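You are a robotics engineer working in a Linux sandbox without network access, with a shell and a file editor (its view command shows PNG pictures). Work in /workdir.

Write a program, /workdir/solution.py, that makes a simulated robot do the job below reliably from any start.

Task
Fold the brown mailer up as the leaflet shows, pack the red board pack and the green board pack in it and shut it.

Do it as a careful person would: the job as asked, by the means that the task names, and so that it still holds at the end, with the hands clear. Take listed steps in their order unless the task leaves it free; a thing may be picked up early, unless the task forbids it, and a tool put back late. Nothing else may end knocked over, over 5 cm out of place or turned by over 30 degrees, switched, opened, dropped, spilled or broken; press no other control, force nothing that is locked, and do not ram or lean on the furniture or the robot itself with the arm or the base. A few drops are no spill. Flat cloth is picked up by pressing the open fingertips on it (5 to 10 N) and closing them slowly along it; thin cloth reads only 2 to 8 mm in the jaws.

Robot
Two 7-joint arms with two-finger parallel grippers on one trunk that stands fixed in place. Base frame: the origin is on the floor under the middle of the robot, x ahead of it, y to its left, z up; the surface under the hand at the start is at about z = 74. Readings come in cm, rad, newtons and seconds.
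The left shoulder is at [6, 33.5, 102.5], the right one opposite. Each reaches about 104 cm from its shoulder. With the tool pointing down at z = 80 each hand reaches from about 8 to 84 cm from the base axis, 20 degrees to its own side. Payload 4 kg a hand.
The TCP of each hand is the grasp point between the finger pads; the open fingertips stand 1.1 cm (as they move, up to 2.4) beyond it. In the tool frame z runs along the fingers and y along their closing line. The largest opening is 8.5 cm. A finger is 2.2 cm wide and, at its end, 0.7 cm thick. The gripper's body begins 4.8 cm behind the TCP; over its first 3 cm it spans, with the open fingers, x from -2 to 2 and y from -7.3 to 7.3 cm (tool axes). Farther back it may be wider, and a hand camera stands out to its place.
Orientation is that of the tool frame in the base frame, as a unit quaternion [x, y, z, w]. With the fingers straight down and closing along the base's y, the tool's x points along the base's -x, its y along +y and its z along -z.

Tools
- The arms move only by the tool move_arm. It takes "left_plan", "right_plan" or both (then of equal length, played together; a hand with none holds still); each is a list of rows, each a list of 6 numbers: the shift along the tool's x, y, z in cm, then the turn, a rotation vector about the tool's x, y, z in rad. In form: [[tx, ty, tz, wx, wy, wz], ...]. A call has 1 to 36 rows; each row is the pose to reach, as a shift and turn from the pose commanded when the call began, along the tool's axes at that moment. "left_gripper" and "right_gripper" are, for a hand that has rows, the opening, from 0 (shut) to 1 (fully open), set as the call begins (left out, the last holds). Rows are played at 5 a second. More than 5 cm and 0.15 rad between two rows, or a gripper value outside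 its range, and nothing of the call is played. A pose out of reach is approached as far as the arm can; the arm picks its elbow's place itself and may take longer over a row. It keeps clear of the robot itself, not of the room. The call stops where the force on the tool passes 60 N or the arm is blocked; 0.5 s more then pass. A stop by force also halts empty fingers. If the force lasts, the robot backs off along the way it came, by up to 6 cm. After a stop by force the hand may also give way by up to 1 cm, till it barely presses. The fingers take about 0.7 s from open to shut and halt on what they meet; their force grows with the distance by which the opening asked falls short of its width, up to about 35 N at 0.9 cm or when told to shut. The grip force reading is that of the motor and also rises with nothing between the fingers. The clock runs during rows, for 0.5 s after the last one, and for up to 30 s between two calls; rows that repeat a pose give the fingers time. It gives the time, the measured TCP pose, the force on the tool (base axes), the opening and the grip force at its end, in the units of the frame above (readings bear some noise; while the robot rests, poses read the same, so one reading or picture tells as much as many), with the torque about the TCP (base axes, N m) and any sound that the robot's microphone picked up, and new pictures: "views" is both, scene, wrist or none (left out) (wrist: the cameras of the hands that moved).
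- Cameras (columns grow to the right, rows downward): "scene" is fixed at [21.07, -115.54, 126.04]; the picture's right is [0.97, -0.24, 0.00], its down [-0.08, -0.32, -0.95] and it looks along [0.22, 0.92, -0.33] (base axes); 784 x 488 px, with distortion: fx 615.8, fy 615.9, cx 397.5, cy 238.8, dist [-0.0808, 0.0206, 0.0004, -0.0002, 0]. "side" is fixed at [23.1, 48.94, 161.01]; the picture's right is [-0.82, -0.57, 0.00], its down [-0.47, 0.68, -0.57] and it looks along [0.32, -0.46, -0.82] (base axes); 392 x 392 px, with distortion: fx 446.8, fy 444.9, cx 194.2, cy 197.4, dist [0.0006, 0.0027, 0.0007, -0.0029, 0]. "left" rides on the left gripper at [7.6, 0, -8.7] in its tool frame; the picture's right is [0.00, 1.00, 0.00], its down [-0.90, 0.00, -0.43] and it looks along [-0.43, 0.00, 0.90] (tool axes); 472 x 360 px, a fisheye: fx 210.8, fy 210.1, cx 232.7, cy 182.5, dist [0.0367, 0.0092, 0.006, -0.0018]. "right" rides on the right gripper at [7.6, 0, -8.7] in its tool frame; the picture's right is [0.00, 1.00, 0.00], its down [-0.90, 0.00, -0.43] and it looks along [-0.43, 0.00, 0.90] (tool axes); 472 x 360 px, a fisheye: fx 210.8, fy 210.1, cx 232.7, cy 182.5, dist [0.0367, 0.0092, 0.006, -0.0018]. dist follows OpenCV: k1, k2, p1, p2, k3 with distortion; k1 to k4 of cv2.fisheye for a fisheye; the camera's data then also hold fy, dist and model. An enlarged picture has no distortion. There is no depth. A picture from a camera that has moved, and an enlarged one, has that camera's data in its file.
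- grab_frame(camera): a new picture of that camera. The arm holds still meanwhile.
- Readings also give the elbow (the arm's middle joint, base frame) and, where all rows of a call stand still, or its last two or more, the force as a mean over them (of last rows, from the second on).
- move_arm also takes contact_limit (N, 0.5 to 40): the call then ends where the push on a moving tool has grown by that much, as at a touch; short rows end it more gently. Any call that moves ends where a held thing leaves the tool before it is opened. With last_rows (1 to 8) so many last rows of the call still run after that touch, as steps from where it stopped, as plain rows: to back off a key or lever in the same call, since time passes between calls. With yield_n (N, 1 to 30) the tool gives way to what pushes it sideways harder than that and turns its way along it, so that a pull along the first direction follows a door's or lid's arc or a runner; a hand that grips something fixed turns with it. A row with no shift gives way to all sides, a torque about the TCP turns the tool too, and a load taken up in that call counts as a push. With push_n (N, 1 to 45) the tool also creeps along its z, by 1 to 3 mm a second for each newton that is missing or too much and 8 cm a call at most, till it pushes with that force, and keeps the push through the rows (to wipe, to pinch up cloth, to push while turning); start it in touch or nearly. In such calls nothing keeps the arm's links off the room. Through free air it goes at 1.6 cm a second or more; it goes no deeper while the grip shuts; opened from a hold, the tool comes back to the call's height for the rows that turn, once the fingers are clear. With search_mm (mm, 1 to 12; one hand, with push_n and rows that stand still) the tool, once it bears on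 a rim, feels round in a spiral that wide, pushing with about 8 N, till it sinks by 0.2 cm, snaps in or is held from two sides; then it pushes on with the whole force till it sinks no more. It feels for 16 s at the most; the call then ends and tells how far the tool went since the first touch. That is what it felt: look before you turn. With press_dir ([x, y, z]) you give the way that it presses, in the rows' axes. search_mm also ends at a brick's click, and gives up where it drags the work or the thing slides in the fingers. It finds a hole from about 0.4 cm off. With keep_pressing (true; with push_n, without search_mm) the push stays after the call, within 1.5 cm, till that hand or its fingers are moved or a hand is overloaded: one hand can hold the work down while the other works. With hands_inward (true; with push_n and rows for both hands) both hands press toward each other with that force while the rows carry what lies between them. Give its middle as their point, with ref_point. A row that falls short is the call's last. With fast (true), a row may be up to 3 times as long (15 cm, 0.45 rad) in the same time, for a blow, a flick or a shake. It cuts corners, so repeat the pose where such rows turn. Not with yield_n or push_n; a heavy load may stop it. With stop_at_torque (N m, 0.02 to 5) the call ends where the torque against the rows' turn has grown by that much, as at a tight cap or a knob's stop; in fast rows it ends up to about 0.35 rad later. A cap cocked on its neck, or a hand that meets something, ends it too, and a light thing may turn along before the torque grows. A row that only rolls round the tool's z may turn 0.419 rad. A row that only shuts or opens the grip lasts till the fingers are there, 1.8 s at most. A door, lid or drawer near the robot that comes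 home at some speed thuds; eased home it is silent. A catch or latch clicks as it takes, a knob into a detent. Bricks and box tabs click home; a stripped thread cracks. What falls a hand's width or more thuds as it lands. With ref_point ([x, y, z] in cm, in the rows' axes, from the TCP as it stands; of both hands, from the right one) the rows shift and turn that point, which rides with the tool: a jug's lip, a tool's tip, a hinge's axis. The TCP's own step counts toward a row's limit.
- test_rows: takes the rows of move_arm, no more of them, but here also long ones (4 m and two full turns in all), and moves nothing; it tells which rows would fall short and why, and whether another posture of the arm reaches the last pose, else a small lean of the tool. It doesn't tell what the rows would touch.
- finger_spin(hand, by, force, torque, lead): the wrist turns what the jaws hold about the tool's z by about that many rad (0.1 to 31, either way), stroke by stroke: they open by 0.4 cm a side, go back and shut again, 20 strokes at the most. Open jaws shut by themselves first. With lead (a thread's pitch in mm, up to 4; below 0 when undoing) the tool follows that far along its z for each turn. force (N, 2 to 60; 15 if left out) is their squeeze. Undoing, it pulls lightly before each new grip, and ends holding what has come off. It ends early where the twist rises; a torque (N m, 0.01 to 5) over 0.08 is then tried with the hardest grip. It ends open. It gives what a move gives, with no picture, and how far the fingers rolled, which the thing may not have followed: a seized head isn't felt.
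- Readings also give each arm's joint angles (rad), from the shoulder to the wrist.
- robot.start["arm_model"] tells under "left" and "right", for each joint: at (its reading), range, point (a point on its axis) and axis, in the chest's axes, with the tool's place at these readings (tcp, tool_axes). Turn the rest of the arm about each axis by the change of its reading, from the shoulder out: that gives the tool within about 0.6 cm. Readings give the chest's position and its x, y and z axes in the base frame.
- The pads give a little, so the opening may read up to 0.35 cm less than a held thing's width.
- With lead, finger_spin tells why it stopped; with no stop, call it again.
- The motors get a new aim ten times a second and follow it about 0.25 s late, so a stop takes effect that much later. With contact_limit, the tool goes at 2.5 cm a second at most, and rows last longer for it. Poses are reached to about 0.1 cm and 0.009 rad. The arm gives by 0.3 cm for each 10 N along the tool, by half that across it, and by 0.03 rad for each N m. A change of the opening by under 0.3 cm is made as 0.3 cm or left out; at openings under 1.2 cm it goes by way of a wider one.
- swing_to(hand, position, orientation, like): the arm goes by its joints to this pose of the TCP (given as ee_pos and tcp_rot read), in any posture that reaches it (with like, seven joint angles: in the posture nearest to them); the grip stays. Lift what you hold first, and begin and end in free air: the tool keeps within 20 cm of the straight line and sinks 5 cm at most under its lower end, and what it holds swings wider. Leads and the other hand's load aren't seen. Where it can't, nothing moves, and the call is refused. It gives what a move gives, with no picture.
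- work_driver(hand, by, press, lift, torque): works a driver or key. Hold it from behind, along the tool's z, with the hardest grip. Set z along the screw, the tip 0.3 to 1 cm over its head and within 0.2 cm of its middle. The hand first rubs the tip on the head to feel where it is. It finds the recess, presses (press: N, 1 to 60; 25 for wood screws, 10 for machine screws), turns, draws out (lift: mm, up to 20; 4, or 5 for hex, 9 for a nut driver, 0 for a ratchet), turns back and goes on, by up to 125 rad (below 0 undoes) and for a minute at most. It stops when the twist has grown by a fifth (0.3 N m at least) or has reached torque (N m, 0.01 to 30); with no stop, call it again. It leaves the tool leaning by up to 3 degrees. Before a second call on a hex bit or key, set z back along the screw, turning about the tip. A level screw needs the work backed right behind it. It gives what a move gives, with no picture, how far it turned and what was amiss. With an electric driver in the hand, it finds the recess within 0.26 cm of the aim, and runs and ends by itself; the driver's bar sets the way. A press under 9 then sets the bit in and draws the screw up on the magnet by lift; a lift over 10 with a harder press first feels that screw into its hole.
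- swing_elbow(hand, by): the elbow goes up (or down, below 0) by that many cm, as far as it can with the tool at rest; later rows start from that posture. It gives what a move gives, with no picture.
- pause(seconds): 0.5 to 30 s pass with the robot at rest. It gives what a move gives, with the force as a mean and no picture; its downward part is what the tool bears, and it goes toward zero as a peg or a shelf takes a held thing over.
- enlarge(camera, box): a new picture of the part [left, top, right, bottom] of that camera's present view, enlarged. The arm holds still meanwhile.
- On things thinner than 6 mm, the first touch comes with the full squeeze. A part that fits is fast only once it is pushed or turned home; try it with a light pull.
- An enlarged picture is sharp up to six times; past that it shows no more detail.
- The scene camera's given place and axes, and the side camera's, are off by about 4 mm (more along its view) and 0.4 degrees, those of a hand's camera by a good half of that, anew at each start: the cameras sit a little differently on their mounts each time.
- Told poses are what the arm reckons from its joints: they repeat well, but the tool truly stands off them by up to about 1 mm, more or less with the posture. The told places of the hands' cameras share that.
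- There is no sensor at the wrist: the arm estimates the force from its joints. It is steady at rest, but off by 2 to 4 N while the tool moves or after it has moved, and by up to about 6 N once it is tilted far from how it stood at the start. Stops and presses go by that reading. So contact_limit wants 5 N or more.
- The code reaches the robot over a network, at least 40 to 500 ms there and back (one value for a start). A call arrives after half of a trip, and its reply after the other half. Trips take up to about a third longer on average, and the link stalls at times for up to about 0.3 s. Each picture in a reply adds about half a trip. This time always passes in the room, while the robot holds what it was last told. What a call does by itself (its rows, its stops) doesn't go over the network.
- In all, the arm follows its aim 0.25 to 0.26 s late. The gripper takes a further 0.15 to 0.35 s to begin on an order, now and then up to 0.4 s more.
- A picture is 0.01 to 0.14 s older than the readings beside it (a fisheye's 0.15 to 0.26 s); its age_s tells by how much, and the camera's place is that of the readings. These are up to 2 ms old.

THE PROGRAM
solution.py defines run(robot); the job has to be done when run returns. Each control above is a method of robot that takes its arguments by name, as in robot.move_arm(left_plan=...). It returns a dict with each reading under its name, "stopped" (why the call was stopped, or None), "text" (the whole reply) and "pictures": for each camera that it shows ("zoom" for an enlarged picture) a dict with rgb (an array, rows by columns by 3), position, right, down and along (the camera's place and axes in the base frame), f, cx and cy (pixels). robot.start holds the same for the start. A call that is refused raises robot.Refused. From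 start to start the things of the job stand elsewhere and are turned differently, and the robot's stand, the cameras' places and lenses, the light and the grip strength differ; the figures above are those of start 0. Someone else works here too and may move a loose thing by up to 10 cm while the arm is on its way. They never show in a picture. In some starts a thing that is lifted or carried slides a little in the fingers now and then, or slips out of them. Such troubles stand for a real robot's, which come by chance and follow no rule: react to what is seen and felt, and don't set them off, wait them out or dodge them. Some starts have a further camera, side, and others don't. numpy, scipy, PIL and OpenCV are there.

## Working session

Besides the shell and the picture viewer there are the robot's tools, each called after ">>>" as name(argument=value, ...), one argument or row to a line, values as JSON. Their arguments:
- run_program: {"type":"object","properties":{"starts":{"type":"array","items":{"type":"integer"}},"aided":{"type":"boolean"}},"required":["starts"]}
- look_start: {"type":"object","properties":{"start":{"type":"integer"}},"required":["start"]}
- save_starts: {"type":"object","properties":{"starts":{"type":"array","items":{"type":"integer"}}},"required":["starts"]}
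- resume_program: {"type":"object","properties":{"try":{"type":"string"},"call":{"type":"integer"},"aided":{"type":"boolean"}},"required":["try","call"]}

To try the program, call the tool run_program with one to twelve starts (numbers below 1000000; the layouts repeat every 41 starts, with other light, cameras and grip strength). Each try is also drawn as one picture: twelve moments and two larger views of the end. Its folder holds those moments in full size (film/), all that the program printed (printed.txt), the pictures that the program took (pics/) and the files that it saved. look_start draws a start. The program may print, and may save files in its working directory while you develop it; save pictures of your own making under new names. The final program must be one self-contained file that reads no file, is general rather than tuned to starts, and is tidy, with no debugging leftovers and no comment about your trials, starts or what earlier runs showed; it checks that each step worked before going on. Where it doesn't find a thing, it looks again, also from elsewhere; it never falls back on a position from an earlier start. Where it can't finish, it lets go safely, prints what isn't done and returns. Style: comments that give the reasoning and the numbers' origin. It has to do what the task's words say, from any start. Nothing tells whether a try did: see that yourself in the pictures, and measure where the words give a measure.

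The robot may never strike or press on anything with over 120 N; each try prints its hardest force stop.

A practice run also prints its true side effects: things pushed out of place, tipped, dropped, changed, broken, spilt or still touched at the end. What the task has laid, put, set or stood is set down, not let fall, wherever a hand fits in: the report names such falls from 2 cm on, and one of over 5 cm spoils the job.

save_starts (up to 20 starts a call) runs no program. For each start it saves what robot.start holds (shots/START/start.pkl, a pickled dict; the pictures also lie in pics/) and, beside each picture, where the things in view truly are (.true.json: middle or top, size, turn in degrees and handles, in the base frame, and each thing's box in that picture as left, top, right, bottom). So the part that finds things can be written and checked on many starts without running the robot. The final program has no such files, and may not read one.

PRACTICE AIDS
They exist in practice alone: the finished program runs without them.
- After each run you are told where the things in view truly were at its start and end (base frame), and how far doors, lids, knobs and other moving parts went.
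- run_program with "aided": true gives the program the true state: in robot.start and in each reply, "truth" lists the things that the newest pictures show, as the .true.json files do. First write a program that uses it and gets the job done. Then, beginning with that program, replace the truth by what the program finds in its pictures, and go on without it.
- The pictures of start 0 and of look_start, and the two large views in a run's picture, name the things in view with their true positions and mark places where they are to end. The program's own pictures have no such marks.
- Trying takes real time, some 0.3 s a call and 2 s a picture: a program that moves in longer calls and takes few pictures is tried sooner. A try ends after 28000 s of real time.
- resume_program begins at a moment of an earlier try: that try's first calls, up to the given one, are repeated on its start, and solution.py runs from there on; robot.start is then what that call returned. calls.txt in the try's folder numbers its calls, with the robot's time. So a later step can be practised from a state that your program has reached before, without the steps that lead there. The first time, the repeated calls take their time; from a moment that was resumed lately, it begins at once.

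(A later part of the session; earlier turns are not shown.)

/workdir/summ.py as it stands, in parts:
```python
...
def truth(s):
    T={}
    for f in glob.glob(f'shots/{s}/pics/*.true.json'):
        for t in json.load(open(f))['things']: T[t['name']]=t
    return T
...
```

>>> run_program(
  starts=[18,4,1,3,7,8],
  aided=true,
)

```text
start 18: the program ran to its end; ended at 166 s after 85 calls; force stops 0; side effects: none; picture: runs/046_start18/film.png
truly, at the start (base frame, cm): brown mailer middle [48.7, -4.5, 74.1], turned 59.0 degrees; red board pack middle [44.8, 27.5, 75.0], turned -95.0 degrees; brown mailer inside top [48.4, -4.2, 74.2], turned 59.0 degrees; green board pack middle [53.4, -22.8, 75.0], turned 98.0 degrees; brown mailer left front ear middle [49.8, -17.9, 74.1], turned to -0.0 degrees (shut 90.0, open 0.0); brown mailer left outer wall middle [43.0, -14.1, 74.1], turned to -0.0 degrees (shut 90.0, open 0.0); brown mailer left wall top middle [41.7, -16.3, 74.1], turned to 0.0 degrees (shut 90.0, open 0.0); brown mailer left inner wall middle [40.4, -18.5, 74.1], turned to 0.0 degrees (shut 90.0, open 0.0); brown mailer front wall middle [55.5, -8.5, 74.1], turned to 0.0 degrees (shut 90.0, open 0.0); brown mailer right inner wall middle [57.1, 9.6, 74.1], turned to 0.0 degrees (shut 90.0, open 0.0); brown mailer right back ear middle [47.7, 9.0, 74.1], turned to 0.0 degrees (shut 90.0, open 0.0); brown mailer right wall top middle [55.8, 7.4, 74.1], turned to 0.0 degrees (shut 90.0, open 0.0); brown mailer right outer wall middle [54.5, 5.2, 74.1], turned to -0.0 degrees (shut 90.0, open 0.0); brown mailer left back ear middle [36.4, -9.9, 74.1], turned to 0.0 degrees (shut 90.0, open 0.0); brown mailer right lid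 wing middle [39.9, 12.1, 74.1], turned to 0.0 degrees (shut 90.0, open 0.0); leaflet middle [76.0, 6.5, 87.3], turned -84.0 degrees
truly, at the end (base frame, cm): brown mailer middle [48.7, -4.5, 74.1], turned 59.0 degrees; red board pack middle [44.6, 33.5, 75.0], turned -97.0 degrees; brown mailer inside top [48.4, -4.2, 74.2], turned 59.0 degrees; green board pack middle [56.6, -29.6, 75.0], turned 98.0 degrees; brown mailer left front ear middle [49.8, -17.9, 74.1], turned to -0.0 degrees (shut 90.0, open 0.0); brown mailer left inner wall middle [40.4, -18.5, 74.1], turned to 0.0 degrees (shut 90.0, open 0.0); brown mailer left wall top middle [41.7, -16.3, 74.1], turned to 0.0 degrees (shut 90.0, open 0.0); brown mailer left outer wall middle [43.0, -14.1, 74.1], turned to -0.0 degrees (shut 90.0, open 0.0); brown mailer right back ear middle [47.7, 9.0, 74.1], turned to 0.0 degrees (shut 90.0, open 0.0); brown mailer right lid wing middle [39.9, 12.1, 74.1], turned to 0.0 degrees (shut 90.0, open 0.0); brown mailer right inner wall middle [57.1, 9.6, 74.1], turned to 0.0 degrees (shut 90.0, open 0.0); brown mailer front wall middle [55.5, -8.5, 74.1], turned to 0.0 degrees (shut 90.0, open 0.0); brown mailer right wall top middle [55.8, 7.4, 74.1], turned to 0.0 degrees (shut 90.0, open 0.0); brown mailer left back ear middle [36.4, -9.9, 74.1], turned to 0.0 degrees (shut 90.0, open 0.0); brown mailer right outer wall middle [54.5, 5.2, 74.1], turned to -0.0 degrees (shut 90.0, open 0.0); leaflet middle [76.0, 6.5, 87.3], turned -84.0 degrees
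truly, parts that move: brown mailer left front ear turns from 90 (shut) to 0 (open) degrees: -0 at the start, -0 to -0 on the way, -0 at the end; brown mailer left outer wall turns from 90 (shut) to 0 (open) degrees: -0 at the start, -0 to -0 on the way, -0 at the end; brown mailer left wall top turns from 90 (shut) to 0 (open) degrees: 0 at the start, 0 to 0 on the way, 0 at the end; brown mailer left inner wall turns from 90 (shut) to 0 (open) degrees: 0 at the start, 0 to 0 on the way, 0 at the end; brown mailer front wall turns from 90 (shut) to 0 (open) degrees: 0 at the start, 0 to 0 on the way, 0 at the end; brown mailer right inner wall turns from 90 (shut) to 0 (open) degrees: 0 at the start, 0 to 0 on the way, 0 at the end; brown mailer right back ear turns from 90 (shut) to 0 (open) degrees: 0 at the start, 0 to 0 on the way, 0 at the end; brown mailer right wall top turns from 90 (shut) to 0 (open) degrees: 0 at the start, 0 to 0 on the way, 0 at the end

start 4: the program ran to its end; ended at 251 s after 132 calls; force stops 0; side effects: none; picture: runs/046_start4/film.png
truly, at the start (base frame, cm): brown mailer middle [54.8, -3.5, 74.1], turned -48.0 degrees; red board pack middle [50.2, 26.5, 75.0], turned 130.0 degrees; brown mailer inside top [55.1, -3.3, 74.2], turned -48.0 degrees; green board pack middle [63.3, -35.5, 75.0], turned 46.0 degrees; brown mailer left back ear middle [53.2, 9.9, 74.1], turned to 0.0 degrees (shut 90.0, open 0.0); brown mailer left lid wing middle [60.1, 14.4, 74.1], turned to 0.0 degrees (shut 90.0, open 0.0); brown mailer left inner wall middle [43.8, 8.6, 74.1], turned to 0.0 degrees (shut 90.0, open 0.0); brown mailer left wall top middle [45.5, 6.7, 74.1], turned to 0.0 degrees (shut 90.0,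 open 0.0); brown mailer left outer wall middle [47.3, 4.8, 74.1], turned to -0.0 degrees (shut 90.0, open 0.0); brown mailer lid middle [66.5, 7.1, 74.1], turned to -0.0 degrees (shut 90.0, open 0.0); brown mailer back wall middle [60.7, 1.8, 74.1], turned to -0.0 degrees (shut 90.0, open 0.0); brown mailer left front ear middle [41.6, -0.6, 74.1], turned to -0.0 degrees (shut 90.0, open 0.0); brown mailer tuck flap middle [72.1, 12.1, 74.1], turned to -0.0 degrees (shut 90.0, open 0.0); brown mailer right front ear middle [56.4, -16.9, 74.1], turned to -0.0 degrees (shut 90.0, open 0.0); brown mailer front wall middle [48.9, -8.9, 74.1], turned to 0.0 degrees (shut 90.0, open 0.0); brown mailer right outer wall middle [62.3, -11.8, 74.1], turned to -0.0 degrees (shut 90.0, open 0.0)
truly, at the end (base frame, cm): brown mailer middle [54.8, -3.5, 74.1], turned -48.0 degrees; red board pack middle [50.2, 33.6, 75.0], turned 130.0 degrees; brown mailer inside top [55.1, -3.3, 74.2], turned -48.0 degrees; green board pack middle [63.3, -35.5, 75.0], turned 46.0 degrees; brown mailer right front ear middle [56.4, -16.9, 74.1], turned to -0.0 degrees (shut 90.0, open 0.0); brown mailer left lid wing middle [60.1, 14.4, 74.1], turned to 0.0 degrees (shut 90.0, open 0.0); brown mailer left back ear middle [53.2, 9.9, 74.1], turned to 0.0 degrees (shut 90.0, open 0.0); brown mailer front wall middle [48.9, -8.9, 74.1], turned to 0.0 degrees (shut 90.0, open 0.0); brown mailer right wall top middle [64.0, -13.7, 74.1], turned to 0.0 degrees (shut 90.0, open 0.0); brown mailer left inner wall middle [43.8, 8.6, 74.1], turned to 0.0 degrees (shut 90.0, open 0.0); brown mailer right outer wall middle [62.3, -11.8, 74.1], turned to -0.0 degrees (shut 90.0, open 0.0); brown mailer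 right inner wall middle [65.7, -15.6, 74.1], turned to 0.0 degrees (shut 90.0, open 0.0); brown mailer left wall top middle [45.5, 6.7, 74.1], turned to 0.0 degrees (shut 90.0, open 0.0); brown mailer left outer wall middle [47.3, 4.8, 74.1], turned to -0.0 degrees (shut 90.0, open 0.0); brown mailer lid middle [66.5, 7.1, 74.1], turned to -0.0 degrees (shut 90.0, open 0.0); brown mailer tuck flap middle [72.1, 12.1, 74.1], turned to -0.0 degrees (shut 90.0, open 0.0)
truly, parts that move: brown mailer left back ear turns from 90 (shut) to 0 (open) degrees: 0 at the start, 0 to 0 on the way, 0 at the end; brown mailer left lid wing turns from 90 (shut) to 0 (open) degrees: 0 at the start, 0 to 0 on the way, 0 at the end; brown mailer left inner wall turns from 90 (shut) to 0 (open) degrees: 0 at the start, 0 to 0 on the way, 0 at the end; brown mailer left wall top turns from 90 (shut) to 0 (open) degrees: 0 at the start, 0 to 0 on the way, 0 at the end; brown mailer left outer wall turns from 90 (shut) to 0 (open) degrees: -0 at the start, -0 to -0 on the way, -0 at the end; brown mailer lid turns from 90 (shut) to 0 (open) degrees: -0 at the start, -0 to -0 on the way, -0 at the end; brown mailer back wall turns from 90 (shut) to 0 (open) degrees: -0 at the start, -0 to -0 on the way, -0 at the end; brown mailer left front ear turns from 90 (shut) to 0 (open) degrees: -0 at the start, -0 to -0 on the way, -0 at the end

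start 1: the program ran to its end; ended at 737 s after 321 calls; force stops 0; side effects: none; picture: runs/046_start1/film.png
truly, at the start (base frame, cm): brown mailer middle [64.9, -6.5, 74.1], turned 79.0 degrees; red board pack middle [77.1, 14.2, 75.0], turned -142.0 degrees; brown mailer inside top [64.5, -6.4, 74.2], turned 79.0 degrees; green board pack middle [62.4, -39.3, 75.0], turned 122.0 degrees; brown mailer right lid wing middle [51.0, 6.2, 74.1], turned to 0.0 degrees (shut 90.0, open 0.0); brown mailer right back ear middle [59.4, 5.8, 74.1], turned to 0.0 degrees (shut 90.0, open 0.0); brown mailer right inner wall middle [68.1, 9.5, 74.1], turned to 0.0 degrees (shut 90.0, open 0.0); brown mailer right wall top middle [67.6, 7.0, 74.1], turned to 0.0 degrees (shut 90.0, open 0.0); brown mailer right outer wall middle [67.0, 4.5, 74.1], turned to -0.0 degrees (shut 90.0, open 0.0); brown mailer lid middle [49.4, -3.4, 74.1], turned to -0.0 degrees (shut 90.0, open 0.0); brown mailer tuck flap middle [42.0, -1.9, 74.1], turned to -0.0 degrees (shut 90.0, open 0.0); brown mailer back wall middle [57.0, -4.9, 74.1], turned to -0.0 degrees (shut 90.0, open 0.0); brown mailer left back ear middle [55.0, -15.8, 74.1], turned to 0.0 degrees (shut 90.0, open 0.0); brown mailer left lid wing middle [47.2, -12.9, 74.1], turned to 0.0 degrees (shut 90.0, open 0.0); brown mailer left inner wall middle [61.7, -22.5, 74.1], turned to 0.0 degrees (shut 90.0, open 0.0); brown mailer left wall top middle [62.1, -20.0, 74.1], turned to 0.0 degrees (shut 90.0, open 0.0)
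truly, at the end (base frame, cm): brown mailer middle [54.4, 0.8, 74.1], turned 91.0 degrees; red board pack middle [54.5, 4.4, 75.2], turned 91.0 degrees; brown mailer inside top [54.0, 0.8, 74.2], turned 91.0 degrees; green board pack middle [54.8, -2.6, 75.2], turned 92.0 degrees; brown mailer right wall top middle [54.2, 9.4, 78.8], turned to 92.1 degrees (shut 90.0, open 0.0); brown mailer left wall top middle [54.6, -7.8, 78.8], turned to 92.6 degrees (shut 90.0, open 0.0); brown mailer right outer wall middle [54.2, 9.6, 76.5], turned to 89.5 degrees (shut 90.0, open 0.0); brown mailer right back ear middle [51.1, 9.3, 76.2], turned to 89.5 degrees (shut 90.0, open 0.0); brown mailer right lid wing middle [54.4, 8.8, 76.9], turned to 88.3 degrees (shut 90.0, open 0.0); brown mailer right inner wall middle [54.2, 9.2, 76.5], turned to 88.0 degrees (shut 90.0, open 0.0); brown mailer right front ear middle [57.4, 9.5, 76.3], turned to 89.5 degrees (shut 90.0, open 0.0); brown mailer left back ear middle [51.4, -7.9, 76.2], turned to 89.5 degrees (shut 90.0, open 0.0); brown mailer left outer wall middle [54.6, -8.1, 76.5], turned to 89.4 degrees (shut 90.0, open 0.0); brown mailer left lid wing middle [54.7, -7.3, 76.9], turned to 88.0 degrees (shut 90.0, open 0.0); brown mailer left inner wall middle [54.6, -7.6, 76.5], turned to 87.1 degrees (shut 90.0, open 0.0); brown mailer left front ear middle [57.8, -7.8, 76.3], turned to 89.5 degrees (shut 90.0, open 0.0)
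truly, parts that move: brown mailer right lid wing turns from 90 (shut) to 0 (open) degrees: 0 at the start, -0.5 to 155.5 on the way, 88.3 at the end; brown mailer right back ear turns from 90 (shut) to 0 (open) degrees: 0 at the start, -20.3 to 154.6 on the way, 89.5 at the end; brown mailer right inner wall turns from 90 (shut) to 0 (open) degrees: 0 at the start, -24.1 to 106.2 on the way, 88 at the end; brown mailer right wall top turns from 90 (shut) to 0 (open) degrees: 0 at the start, 0 to 128.9 on the way, 92.1 at the end; brown mailer right outer wall turns from 90 (shut) to 0 (open) degrees: -0 at the start, -0.2 to 90.5 on the way, 89.5 at the end; brown mailer lid turns from 90 (shut) to 0 (open) degrees: -0 at the start, -14.6 to 91.3 on the way, 91.3 at the end; brown mailer tuck flap turns from 90 (shut) to 0 (open) degrees: -0 at the start, -5.6 to 108.9 on the way, 88.1 at the end; brown mailer back wall turns from 90 (shut) to 0 (open) degrees: -0 at the start, -0.1 to 149.3 on the way, 90.2 at the end

start 3: the program ran to its end; ended at 136 s after 69 calls; force stops 0; side effects: none; picture: runs/046_start3/film.png
truly, at the start (base frame, cm): brown mailer middle [44.7, 15.9, 74.1], turned 128.0 degrees; red board pack middle [48.9, 41.7, 75.0], turned 162.0 degrees; brown mailer inside top [44.4, 15.6, 74.2], turned 128.0 degrees; green board pack middle [53.3, -26.9, 75.0], turned 165.0 degrees; brown mailer right front ear middle [44.0, 29.4, 74.1], turned to -0.0 degrees (shut 90.0, open 0.0); brown mailer front wall middle [50.9, 20.8, 74.1], turned to 0.0 degrees (shut 90.0, open 0.0); brown mailer right wall top middle [36.1, 26.7, 74.1], turned to 0.0 degrees (shut 90.0, open 0.0); brown mailer right outer wall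 middle [37.7, 24.7, 74.1], turned to 0.0 degrees (shut 90.0, open 0.0); brown mailer right inner wall middle [34.6, 28.7, 74.1], turned to 0.0 degrees (shut 90.0, open 0.0); brown mailer left lid wing middle [38.1, -1.7, 74.1], turned to 0.0 degrees (shut 90.0, open 0.0); brown mailer left back ear middle [45.4, 2.4, 74.1], turned to 0.0 degrees (shut 90.0, open 0.0); brown mailer lid middle [32.3, 6.1, 74.1], turned to -0.0 degrees (shut 90.0, open 0.0); brown mailer tuck flap middle [26.4, 1.5, 74.1], turned to -0.0 degrees (shut 90.0, open 0.0); brown mailer back wall middle [38.4, 11.0, 74.1], turned to -0.0 degrees (shut 90.0, open 0.0); brown mailer right back ear middle [31.7, 19.7, 74.1], turned to 0.0 degrees (shut 90.0, open 0.0); brown mailer left front ear middle [57.6, 12.1, 74.1], turned to -0.0 degrees (shut 90.0, open 0.0)
truly, at the end (base frame, cm): brown mailer middle [44.7, 15.9, 74.1], turned 128.0 degrees; red board pack middle [48.9, 41.7, 75.0], turned 162.0 degrees; brown mailer inside top [44.4, 15.6, 74.2], turned 128.0 degrees; green board pack middle [53.6, -33.4, 75.0], turned 166.0 degrees; brown mailer front wall middle [50.9, 20.8, 74.1], turned to 0.0 degrees (shut 90.0, open 0.0); brown mailer right front ear middle [44.0, 29.4, 74.1], turned to -0.0 degrees (shut 90.0, open 0.0); brown mailer right outer wall middle [37.7, 24.7, 74.1], turned to 0.0 degrees (shut 90.0, open 0.0); brown mailer right wall top middle [36.1, 26.7, 74.1], turned to 0.0 degrees (shut 90.0, open 0.0); brown mailer right inner wall middle [34.6, 28.7, 74.1], turned to 0.0 degrees (shut 90.0, open 0.0); brown mailer left front ear middle [57.6, 12.1, 74.1], turned to -0.0 degrees (shut 90.0, open 0.0); brown mailer left outer wall middle [51.6, 7.1, 74.1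], turned to -0.0 degrees (shut 90.0, open 0.0); brown mailer back wall middle [38.4, 11.0, 74.1], turned to -0.0 degrees (shut 90.0, open 0.0); brown mailer right back ear middle [31.7, 19.7, 74.1], turned to 0.0 degrees (shut 90.0, open 0.0); brown mailer left wall top middle [53.2, 5.1, 74.1], turned to 0.0 degrees (shut 90.0, open 0.0); brown mailer left inner wall middle [54.8, 3.1, 74.1], turned to 0.0 degrees (shut 90.0, open 0.0); brown mailer left back ear middle [45.4, 2.4, 74.1], turned to 0.0 degrees (shut 90.0, open 0.0)
truly, parts that move: brown mailer right front ear turns from 90 (shut) to 0 (open) degrees: -0 at the start, -0 to -0 on the way, -0 at the end; brown mailer front wall turns from 90 (shut) to 0 (open) degrees: 0 at the start, 0 to 0 on the way, 0 at the end; brown mailer right wall top turns from 90 (shut) to 0 (open) degrees: 0 at the start, 0 to 0 on the way, 0 at the end; brown mailer right outer wall turns from 90 (shut) to 0 (open) degrees: 0 at the start, 0 to 0 on the way, 0 at the end; brown mailer right inner wall turns from 90 (shut) to 0 (open) degrees: 0 at the start, 0 to 0 on the way, 0 at the end; brown mailer left lid wing turns from 90 (shut) to 0 (open) degrees: 0 at the start, 0 to 0 on the way, 0 at the end; brown mailer left back ear turns from 90 (shut) to 0 (open) degrees: 0 at the start, 0 to 0 on the way, 0 at the end; brown mailer lid turns from 90 (shut) to 0 (open) degrees: -0 at the start, -0 to -0 on the way, -0 at the end

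start 7: the program ran to its end; ended at 737 s after 369 calls; force stops 0; side effects: none; picture: runs/046_start7/film.png
truly, at the start (base frame, cm): brown mailer middle [57.5, 12.3, 74.1], turned -146.0 degrees; red board pack middle [69.8, 32.1, 75.0], turned -114.0 degrees; brown mailer inside top [57.8, 11.9, 74.2], turned -146.0 degrees; green board pack middle [46.4, -14.9, 75.0], turned 30.0 degrees; brown mailer left front ear middle [62.3, 24.9, 74.1], turned to -0.0 degrees (shut 90.0, open 0.0); brown mailer front wall middle [53.1, 18.8, 74.1], turned to 0.0 degrees (shut 90.0, open 0.0); brown mailer left outer wall middle [66.8, 18.5, 74.1], turned to -0.0 degrees (shut 90.0, open 0.0); brown mailer left wall top middle [69.0, 20.0, 74.1], turned to 0.0 degrees (shut 90.0, open 0.0); brown mailer left inner wall middle [71.1, 21.4, 74.1], turned to 0.0 degrees (shut 90.0, open 0.0); brown mailer right front ear middle [44.1, 12.6, 74.1], turned to -0.0 degrees (shut 90.0, open 0.0); brown mailer right inner wall middle [44.0, 3.1, 74.1], turned to 0.0 degrees (shut 90.0, open 0.0); brown mailer left back ear middle [71.0, 11.9, 74.1], turned to 0.0 degrees (shut 90.0, open 0.0); brown mailer right wall top middle [46.1, 4.6, 74.1], turned to 0.0 degrees (shut 90.0, open 0.0); brown mailer right outer wall middle [48.3, 6.0, 74.1], turned to -0.0 degrees (shut 90.0, open 0.0); brown mailer back wall middle [62.0, 5.7, 74.1], turned to -0.0 degrees (shut 90.0, open 0.0); brown mailer right back ear middle [52.8, -0.4, 74.1], turned to 0.0 degrees (shut 90.0, open 0.0)
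truly, at the end (base frame, cm): brown mailer middle [50.7, -1.2, 74.1], turned 89.0 degrees; red board pack middle [51.0, 2.2, 75.2], turned -92.0 degrees; brown mailer inside top [50.3, -1.2, 74.2], turned 89.0 degrees; green board pack middle [51.0, -4.7, 75.2], turned -91.0 degrees; brown mailer left wall top middle [50.6, -9.8, 78.8], turned to 90.3 degrees (shut 90.0, open 0.0); brown mailer left outer wall middle [50.6, -10.1, 76.5], turned to 89.4 degrees (shut 90.0, open 0.0); brown mailer left lid wing middle [50.8, -9.3, 76.9], turned to 88.6 degrees (shut 90.0, open 0.0); brown mailer right wall top middle [50.9, 7.4, 78.8], turned to 90.9 degrees (shut 90.0, open 0.0); brown mailer left inner wall middle [50.6, -9.5, 76.5], turned to 88.8 degrees (shut 90.0, open 0.0); brown mailer left back ear middle [47.4, -9.8, 76.2], turned to 89.5 degrees (shut 90.0, open 0.0); brown mailer left front ear middle [53.8, -9.9, 76.3], turned to 89.5 degrees (shut 90.0, open 0.0); brown mailer right outer wall middle [50.9, 7.6, 76.5], turned to 89.5 degrees (shut 90.0, open 0.0); brown mailer right lid wing middle [51.0, 6.9, 76.9], turned to 87.3 degrees (shut 90.0, open 0.0); brown mailer right inner wall middle [50.9, 7.2, 76.5], turned to 89.4 degrees (shut 90.0, open 0.0); brown mailer right back ear middle [47.8, 7.5, 76.2], turned to 89.5 degrees (shut 90.0, open 0.0); brown mailer right front ear middle [54.1, 7.3, 76.3], turned to 89.5 degrees (shut 90.0, open 0.0)
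truly, parts that move: brown mailer left front ear turns from 90 (shut) to 0 (open) degrees: -0 at the start, -27.3 to 156 on the way, 89.5 at the end; brown mailer front wall turns from 90 (shut) to 0 (open) degrees: 0 at the start, 0 to 148.6 on the way, 89.3 at the end; brown mailer left outer wall turns from 90 (shut) to 0 (open) degrees: -0 at the start, -0.2 to 90.5 on the way, 89.4 at the end; brown mailer left wall top turns from 90 (shut) to 0 (open) degrees: 0 at the start, 0 to 128.7 on the way, 90.3 at the end; brown mailer left inner wall turns from 90 (shut) to 0 (open) degrees: 0 at the start, -23.1 to 103.2 on the way, 88.8 at the end; brown mailer right front ear turns from 90 (shut) to 0 (open) degrees: -0 at the start, -27.3 to 155.8 on the way, 89.5 at the end; brown mailer right inner wall turns from 90 (shut) to 0 (open) degrees: 0 at the start, -26 to 105.4 on the way, 89.4 at the end; brown mailer left back ear turns from 90 (shut) to 0 (open) degrees: 0 at the start, -15.7 to 152.5 on the way, 89.5 at the end

start 8: the program ran to its end; ended at 788 s after 398 calls; force stops 1, the hardest at 61 N; side effects: none; picture: runs/046_start8/film.png
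truly, at the start (base frame, cm): brown mailer middle [58.7, 16.3, 74.1], turned -160.0 degrees; red board pack middle [55.3, 45.5, 75.0], turned -176.0 degrees; brown mailer inside top [58.9, 15.9, 74.2], turned -160.0 degrees; green board pack middle [59.5, -19.6, 75.0], turned -82.0 degrees; brown mailer right lid wing middle [55.1, -2.1, 74.1], turned to 0.0 degrees (shut 90.0, open 0.0); brown mailer tuck flap middle [66.7, -5.6, 74.1], turned to -0.0 degrees (shut 90.0, open 0.0); brown mailer front wall middle [56.0, 23.7, 74.1], turned to 0.0 degrees (shut 90.0, open 0.0); brown mailer right back ear middle [51.0, 5.2, 74.1], turned to 0.0 degrees (shut 90.0, open 0.0); brown mailer lid middle [64.1, 1.5, 74.1], turned to -0.0 degrees (shut 90.0, open 0.0); brown mailer right front ear middle [45.7, 19.9, 74.1], turned to -0.0 degrees (shut 90.0, open 0.0); brown mailer left front ear middle [66.4, 27.4, 74.1], turned to -0.0 degrees (shut 90.0, open 0.0); brown mailer back wall middle [61.5, 8.8, 74.1], turned to -0.0 degrees (shut 90.0, open 0.0); brown mailer right wall top middle [45.8, 11.6, 74.1], turned to 0.0 degrees (shut 90.0, open 0.0); brown mailer right inner wall middle [43.4, 10.7, 74.1], turned to 0.0 degrees (shut 90.0, open 0.0); brown mailer right outer wall middle [48.2, 12.5, 74.1], turned to -0.0 degrees (shut 90.0, open 0.0); brown mailer left lid wing middle [73.3, 4.5, 74.1], turned to 0.0 degrees (shut 90.0, open 0.0)
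truly, at the end (base frame, cm): brown mailer middle [50.0, 0.0, 74.1], turned 89.0 degrees; red board pack middle [50.4, 3.0, 75.2], turned -90.0 degrees; brown mailer inside top [49.6, 0.0, 74.2], turned 89.0 degrees; green board pack middle [50.2, -4.0, 75.2], turned -91.0 degrees; brown mailer right wall top middle [50.2, 8.7, 78.8], turned to 90.3 degrees (shut 90.0, open 0.0); brown mailer left wall top middle [49.9, -8.6, 78.8], turned to 93.6 degrees (shut 90.0, open 0.0); brown mailer right outer wall middle [50.2, 8.9, 76.5], turned to 89.5 degrees (shut 90.0, open 0.0); brown mailer left outer wall middle [49.9, -8.8, 76.5], turned to 89.4 degrees (shut 90.0, open 0.0); brown mailer right lid wing middle [50.3, 8.1, 76.9], turned to 87.6 degrees (shut 90.0, open 0.0); brown mailer left lid wing middle [50.1, -8.0, 76.9], turned to 88.2 degrees (shut 90.0, open 0.0); brown mailer right inner wall middle [50.2, 8.4, 76.5], turned to 89.8 degrees (shut 90.0, open 0.0); brown mailer left inner wall middle [49.9, -8.3, 76.5], turned to 86.0 degrees (shut 90.0, open 0.0); brown mailer right back ear middle [47.0, 8.7, 76.2], turned to 89.5 degrees (shut 90.0, open 0.0); brown mailer left front ear middle [53.1, -8.6, 76.3], turned to 89.5 degrees (shut 90.0, open 0.0); brown mailer right front ear middle [53.4, 8.6, 76.3], turned to 89.5 degrees (shut 90.0, open 0.0); brown mailer left back ear middle [46.8, -8.5, 76.2], turned to 89.5 degrees (shut 90.0, open 0.0)
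truly, parts that move: brown mailer right lid wing turns from 90 (shut) to 0 (open) degrees: 0 at the start, -1.2 to 150 on the way, 87.6 at the end; brown mailer tuck flap turns from 90 (shut) to 0 (open) degrees: -0 at the start, -4 to 109.6 on the way, 88.3 at the end; brown mailer front wall turns from 90 (shut) to 0 (open) degrees: 0 at the start, 0 to 149.2 on the way, 89.4 at the end; brown mailer right back ear turns from 90 (shut) to 0 (open) degrees: 0 at the start, -21 to 154.2 on the way, 89.5 at the end; brown mailer lid turns from 90 (shut) to 0 (open) degrees: -0 at the start, -15.5 to 91.1 on the way, 91.1 at the end; brown mailer right front ear turns from 90 (shut) to 0 (open) degrees: -0 at the start, -27.7 to 153.4 on the way, 89.5 at the end; brown mailer left front ear turns from 90 (shut) to 0 (open) degrees: -0 at the start, -27.7 to 157.2 on the way, 89.5 at the end; brown mailer back wall turns from 90 (shut) to 0 (open) degrees: -0 at the start, -0 to 149.6 on the way, 90.3 at the end
```

```bash
cd /workdir && ./sm 46 'TROUBLE|DONE|PLAN|PARK'
```

```text
== 046_start1
PLAN [1.  4.  5.6] 13 13 right 0 90 5 5;TROUBLE packing red the red pack is not where it was;DONE 736.1;
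== 046_start18
PARK red left (-90,15) [44.5 33.5 74. ] 0.5;PARK green right (90,15) [ 56.5 -29.5  74. ] 0.5;TROUBLE turning the blank is out of reach;TROUBLE turning the blank is out of reach;TROUBLE turning the blank is out of reach;TROUBLE turning the blank is out of reach;TROUBLE turning the blank is out of reach;TROUBLE end turning;
== 046_start3
PARK green right (90,15) [ 53.5 -33.5  74. ] 0.5;TROUBLE turning the blank is out of reach;TROUBLE turning the blank is out of reach;TROUBLE turning the blank is out of reach;TROUBLE turning the blank is out of reach;TROUBLE turning the blank is out of reach;TROUBLE end turning;
== 046_start4
PARK red left (90,15) [50.  33.5 74. ] 0.5;PLAN [ 0.  10.   2.4] 30 31 right 0 -90 11 11;TROUBLE turning stopped in row 9 (left hand): the arm was blocked; the commanded pose is now the measured one;PLAN [ 0.  10.   2.4] 30 31 right 0 -90 11 11;TROUBLE turning stopped in row 9 (left hand): the arm was blocked; the commanded pose is now the measured one;PLAN [ 0.  10.   2.4] 30 31 right 0 -90 11 11;TROUBLE turning stopped in row 9 (left hand): the arm was blocked; the commanded pose is now the measured one;PLAN [ 0.  10.   2.4] 30 31 right 0 -90 11 11;TROUBLE turning stopped in row 9 (left hand): the arm was blocked; the commanded pose is now the measured one;PLAN [ 0.  10.   2.4] 30 31 right 0 -90 11 11;TROUBLE turning stopped in row 9 (left hand): the arm was blocked (hand on the other arm); the commanded pose is now the measured one;TROUBLE end turning;
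== 046_start7
PARK red left (-90,0) [64.5 33.5 74. ] 0.5;PARK green right (-90,15) [ 44.5 -33.   74. ] 0.5;PLAN [1.  9.  3.8] 28 29 left 0 90 10 10;PLAN [1.  4.  5.6] 12 12 left 0 -90 5 5;DONE 736.4;
== 046_start8
PARK green right (90,15) [ 60.5 -26.5  74. ] 0.5;PLAN [1.  8.  4.5] 26 27 left 0 90 10 10;PLAN [1.  4.  5.6] 12 12 left 0 -90 5 5;PARK green right (0,15) [ 50.  -15.5  74. ] 0.5;DONE 787.9;
```

```bash
cd /workdir && grep -n "stopped" runs/046_start[178]/log.txt | sed 's/|.*stopped/ stopped/' | cut -c1-260; ./lg s8 x pack | tail -28; ./sm 46 SEEN | grep -A1 start8; grep -E "^pack red" runs/046_start1/log.txt | tail -8 | tr '\n' ';'
```

```text
runs/046_start7/log.txt:22:23 move parking L[65.5,33.7,78.1] f[-1,-1,3] o4.15 R[50.0,-26.1,96.4] f[-2,0,0] o8.52  stopped in row 4 (left hand): the force on the tool changed by as much as was asked; the commanded pose now lies on the row's line, as far along a
runs/046_start7/log.txt:208:202 move sidewal L[51.7,6.8,77.3] f[-1,0,0] o2.76 R[51.2,-5.3,76.8] f[0,0,1] o0.0  stopped in row 4 (left hand): the held thing left the tool; the commanded pose is now the measured one
runs/046_start7/log.txt:210:204 move sidewal L[51.6,7.0,76.8] f[0,1,0] o2.08 R[51.2,-5.3,76.8] f[0,-1,2] o0.0  stopped in row 2 (left hand): the held thing left the tool; the commanded pose is now the measured one
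runs/046_start7/log.txt:212:206 move sidewal L[51.6,7.3,77.0] f[-2,0,1] o1.36 R[51.2,-5.3,76.8] f[-1,-1,1] o0.0  stopped in row 2 (left hand): the held thing left the tool; the commanded pose is now the measured one
runs/046_start7/log.txt:213:207 move sidewal L[51.6,7.3,77.0] f[-2,0,1] o1.36 R[51.2,-5.3,76.8] f[-1,0,1] o0.0  stopped in row 1 (left hand): the held thing left the tool; the commanded pose is now the measured one
runs/046_start7/log.txt:254:246 move sidewal L[51.6,3.0,76.8] f[-1,0,3] o0.0 R[51.5,-8.8,77.3] f[0,0,2] o2.81  stopped in row 4 (right hand): the held thing left the tool; the commanded pose is now the measured one
runs/046_start7/log.txt:308:297 move wing-1 L[54.2,7.6,78.4] f[-1,0,0] o0.68 R[45.4,-7.3,89.4] f[0,0,1] o1.36  stopped in row 3 (right hand): the held thing left the tool; the commanded pose is now the measured one
runs/046_start8/log.txt:233:228 move sidewal L[51.5,2.9,76.8] f[0,-1,6] o0.0 R[51.3,-9.0,77.0] f[2,-1,2] o2.65  stopped in row 5 (right hand): the held thing left the tool; the commanded pose is now the measured one
runs/046_start8/log.txt:235:230 move sidewal L[51.5,2.9,76.8] f[-1,0,4] o0.0 R[51.4,-9.4,76.8] f[0,-1,2] o1.97  stopped in row 2 (right hand): the held thing left the tool; the commanded pose is now the measured one
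runs/046_start8/log.txt:334:324 move packing L[50.0,26.0,96.3] f[1,-2,2] o8.53 R[52.0,-4.4,80.6] f[1,0,2] o4.05  stopped in row 4 (right hand): the force on the tool passed its limit at 61 N (the readings are from after the stop); the commanded pose is now the
307 L:[51.8,2.0,76.9] 
308 L:[51.8,2.0,77.0]o5.64 
309 L:[51.8,2.0,79.4] 
310 L:[56.6,2.7,85.9] 
316 PACKING R:[61.7,-26.3,81.1]f[-1,0,1]o7.51 
pack green [60.57, -26.5, 96.98] 0.9
318 R:[61.5,-26.4,79.1] 
319 R:[61.5,-26.4,76.7] 
320 R:o5.0 
321 R:[61.5,-26.4,77.9] 
322 L:[49.9,26.0,96.3] R:[51.9,-4.5,81.0]f[-2,-6,26] [50.6,7.2] y85 
323 L:[49.9,26.0,96.4] R:[51.9,-4.6,80.9]f[-8,-11,46] 
324 L:[50.0,26.0,96.3] R:[52.0,-4.4,80.6]f[1,0,2]o4.05 [50.6,7.8] y87 lt94 li86 stops so far: 1, the hardest at 61 N stopped in row 4 (right hand): the force on the tool passed its limit at 61 N (the readings are from after the stop)
325 R:[52.0,-4.4,80.7]o4.62 stops so far: 1, the hardest at 61 N
326 R:[52.0,-4.5,80.4]f[2,-1,17]o4.73 stops so far: 1, the hardest at 61 N
327 R:[56.4,-5.4,86.0]f[0,-2,1]o4.62 stops so far: 1, the hardest at 61 N
364 PACKING R:[51.0,-15.5,81.1]o7.51 stops so far: 1, the hardest at 61 N
pack green [49.98, -15.53, 85.82] 0.89
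366 R:[50.9,-15.6,79.1]f[-1,-2,2] stops so far: 1, the hardest at 61 N
367 R:[50.9,-15.6,76.6] stops so far: 1, the hardest at 61 N
368 R:f[-1,1,4]o5.0 stops so far: 1, the hardest at 61 N
369 R:[50.9,-15.6,77.8]f[0,1,-1] stops so far: 1, the hardest at 61 N
370 R:[51.1,-4.0,79.2] stops so far: 1, the hardest at 61 N
371 R:[51.1,-4.1,78.0] stops so far: 1, the hardest at 61 N
372 R:[51.1,-4.0,77.1]f[-1,0,7] stops so far: 1, the hardest at 61 N
373 R:f[0,1,1]o5.64 [50.0,0.0] y89 stops so far: 1, the hardest at 61 N
374 R:[51.1,-4.1,79.3] stops so far: 1, the hardest at 61 N
375 R:[55.9,-3.9,85.7] stops so far: 1, the hardest at 61 N
== 046_start8
SEEN 32 q1.00 [-0.02,0.07] 0.1 ;SEEN 65 q0.97 [-0.03,0.06] 0.1 ;SEEN 87 q0.97 [-0.06,0.08] 0.2 ;SEEN 105 q0.92 [-0.09,0.05] 0.2 ;SEEN 124 q0.95 [-0.09,0.12] 0.0 ;SEEN 144 q0.94 [-0.06,0.09] 0.3 backear+:12/-7;SEEN 164 q0.96 [-0.04,0.09] 0.1 ;SEEN 198 q0.96 [-0.09,0.14] 0.2 ;SEEN 240 q0.96 [-0.05,0.04] 0.0 ;SEEN 264 q0.97 [-0.08,0.04] -0.1 ;SEEN 296 q0.99 [-0.08,0.07] 0.2 ;SEEN 314 q0.99 [-0.08,0.07] 0.1 wing-:91/86;SEEN 334 q0.96 [-0.07,0.11] 0.4 ;SEEN 350 q0.96 [-0.04,0.02] -0.1 ;SEEN 362 q0.96 [-0.01,0.09] 0.1 ;SEEN 379 q0.99 [-0.04,0.07] 0.2 wing+:90/85 wing-:92/86 red0.6 green0.5;SEEN 396 q0.98 [-0.03,0.07] 0.2  red0.6 green0.5;
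pack red [77.11, 14.09, 38.13] 0.99;pack red [77.1, 14.08, 38.89] 0.99;pack red [72.82, 21.12, 34.9] 0.95;pack red [72.72, 20.88, 34.5] 0.99;pack red [72.84, 21.06, 34.87] 0.91;pack red [54.31, 4.03, 92.59] 0.84;pack red [54.12, 4.28, 93.11] 0.71;pack red [111.0, -29.0, 105.0] 0.0;
```

```bash
cd /workdir && cat > /tmp/pk.py <<'E'
import json,sys
for l in open(sys.argv[1]+'/truth.jsonl'):
    j=json.loads(l)
    if int(sys.argv[2])<=j['n']<=int(sys.argv[3]):
        print(j['n'],j['r'].get('time_s'),[(t['name'][:3],t['centre'],t['yaw'],t.get('tilt'),t.get('foot_top_z')) for t in j['truth'] if sys.argv[4] in t['name'] and 'pack' in t['name']])
E
python3 /tmp/pk.py runs/046_start8 319 330 green; python3 /tmp/pk.py runs/046_start8 302 309 red;  python3 /tmp/pk.py runs/046_start8 368 373 green; ./lg s8 x | grep -A12 "^327" | cut -c1-110; grep -c . runs/046_start8/log.txt; grep -a TROUBLE runs/046_start8/log.txt
```

```text
319 651.9 [('gre', [60.6, -26.5, 75.0], -83.0, 0, [74.0, 76.1])]
320 653.6 [('gre', [60.6, -26.5, 75.1], -83.0, 0, [74.0, 76.1])]
321 654.6 [('gre', [60.6, -26.5, 76.2], -83.0, 0, [75.2, 77.3])]
322 658.2 [('gre', [51.9, -4.4, 77.9], -94.0, 1, [76.7, 79.0])]
323 659.0 [('gre', [51.9, -4.4, 77.8], -94.0, 2, [76.6, 79.0])]
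324 660.3 [('gre', [52.2, -4.3, 75.0], -94.0, 0, [74.0, 76.1])]
325 661.7 [('gre', [52.2, -4.3, 75.0], -94.0, 0, [74.0, 76.1])]
326 662.4 [('gre', [52.2, -4.3, 75.0], -94.0, 0, [74.0, 76.1])]
327 664.6 [('gre', [52.2, -4.3, 75.0], -94.0, 0, [74.0, 76.1])]
328 666.6 [('gre', [52.2, -4.3, 75.0], -94.0, 0, [74.0, 76.1])]
329 670.3 [('gre', [52.2, -4.3, 75.0], -94.0, 0, [74.0, 76.1])]
330 None [('gre', [52.2, -4.3, 75.0], -94.0, 0, [74.0, 76.1])]
302 624.6 [('red', [55.3, 45.5, 75.0], -176.0, 0, [74.0, 76.1])]
303 626.6 [('red', [55.2, 45.5, 75.0], -176.0, 0, [74.0, 76.1])]
304 627.5 [('red', [55.2, 45.5, 76.2], -176.0, 0, [75.1, 77.3])]
305 632.9 [('red', [51.0, 2.0, 77.9], -92.0, 0, [76.8, 79.0])]
306 633.7 [('red', [51.0, 2.0, 76.5], -92.0, 0, [75.4, 77.6])]
307 635.1 [('red', [50.9, 2.0, 75.3], -92.0, 0, [74.3, 76.4])]
308 636.5 [('red', [51.0, 2.0, 75.2], -92.0, 0, [74.2, 76.3])]
309 637.4 [('red', [51.0, 2.0, 75.2], -92.0, 0, [74.2, 76.3])]
368 737.1 [('gre', [50.0, -15.5, 75.0], -94.0, 0, [74.0, 76.1])]
369 738.1 [('gre', [50.0, -15.6, 76.2], -94.0, 0, [75.2, 77.3])]
370 740.7 [('gre', [50.1, -4.0, 77.7], -91.0, 0, [76.6, 78.7])]
371 741.4 [('gre', [50.2, -4.1, 76.4], -91.0, 0, [75.3, 77.4])]
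372 742.8 [('gre', [50.2, -4.0, 75.5], -91.0, 1, [74.4, 76.6])]
373 744.8 [('gre', [50.2, -4.0, 75.2], -91.0, 0, [74.2, 76.3])]
327 R:[56.4,-5.4,86.0]f[0,-2,1]o4.62 stops so far: 1, the hardest at 61 N
328 LOOK L:[49.9,22.4,98.4] R:[56.4,-23.5,98.7] stops so far: 1, the hardest at 61 N
329 L:[56.0,8.5,99.3] R:[56.0,-9.7,99.5]o8.53 stops so far: 1, the hardest at 61 N
pack red [50.67, 10.14, 265.35] 0.95
pack green [52.16, -4.3, 85.83] 0.81
332 L:[48.0,21.9,104.4] R:[48.0,-22.0,104.3] stops so far: 1, the hardest at 61 N
SEEN 334 q0.96 [-0.07, 0.11] 0.4
335 L:[50.0,26.0,96.4] R:[49.9,-25.9,96.4] stops so far: 1, the hardest at 61 N
PARK green right (0, 15) [ 50.  -15.5  74. ] 0.5
336 PARKING R:[52.0,-5.2,81.2] stops so far: 1, the hardest at 61 N
pack green [52.22, -4.26, 85.8] 0.84
338 R:[52.1,-5.3,79.0]f[1,1,0] stops so far: 1, the hardest at 61 N
339 R:[52.1,-5.2,76.6] stops so far: 1, the hardest at 61 N
412
```

```bash
cd /workdir && python3 /tmp/pk.py runs/046_start7 19 25 red; ./lg s7 x park | head -12;  python3 - <<'E'
import json,glob,numpy as np
# all carries: in-hand drop of the pack against the tool
for d in sorted(glob.glob('/workdir/runs/04[0-6]*')):
    base={}
    for l in open(d+'/truth.jsonl'):
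        j=json.loads(l); r=j['r']
        for t in j['truth']:
            if 'pack' in t['name'] and 'left_ee_pos' in r:
                for h in ('left','right'):
                    p=np.array(r[h+'_ee_pos'])
                    if np.linalg.norm(p-t['centre'])<5 and r[h+'_opening']<5.3:
                        dz=p[2]-t['centre'][2]; k=(h,t['name'])
                        if k not in base or base[k][1]<j['n']-2: base[k]=[dz,j['n']]; print('.',end='')
                        base[k][1]=j['n']
                        if dz-base[k][0]>0.3 or t['tilt']>3: print(d[-12:],j['n'],round(dz-base[k][0],1),t['tilt'],r[h+'_opening'],r[h+'_gripper_force'])
E
```

```text
19 52.1 [('red', [67.0, 36.7, 75.0], -110.0, 0, [74.0, 76.1])]
20 53.1 [('red', [66.6, 35.5, 75.0], -111.0, 0, [74.0, 76.1])]
21 54.1 [('red', [66.6, 35.5, 75.0], -111.0, 0, [74.0, 76.1])]
22 54.9 [('red', [66.6, 35.5, 75.0], -111.0, 0, [74.0, 76.1])]
23 56.5 [('red', [66.6, 35.5, 75.0], -111.0, 0, [74.0, 76.1])]
24 58.1 [('red', [66.6, 35.5, 75.0], -111.0, 0, [74.0, 76.1])]
25 58.9 [('red', [66.6, 35.5, 75.0], -111.0, 0, [74.0, 76.1])]
15 PARKING L:[69.9,31.7,80.9]o7.51 
pack red [69.33, 32.71, 65.18] 0.9
17 L:[69.7,32.5,78.9] 
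18 L:[69.9,33.0,77.2]f[-3,1,11]o7.85 
19 L:[70.3,33.7,78.1]f[0,10,19]o4.44 R:[49.9,-26.1,96.4] 
20 L:[70.0,32.5,78.3]f[2,-2,7]o4.08 R:[50.0,-26.1,96.4]f[-3,0,1] 
21 L:[65.3,33.2,78.3] 
22 L:[65.3,33.2,78.2] 
23 L:[65.5,33.7,78.1]f[-1,-1,3]o4.15 stopped in row 4 (left hand): CONTACT
24 L:[65.5,33.7,78.0]o4.84 
25 L:[64.9,33.4,78.8]f[0,0,-1]o4.75 
31 PARKING R:[46.7,-15.8,81.1]o7.51 
.................................s/046_start3 22 0.3 2 5.0 33.2
s/046_start3 23 0.3 1 5.0 32.3
..s/046_start7 25 0.5 0 4.75 0.1
......s/046_start8 322 1.4 1 5.0 24.0
s/046_start8 323 1.5 2 5.0 25.1
.
```

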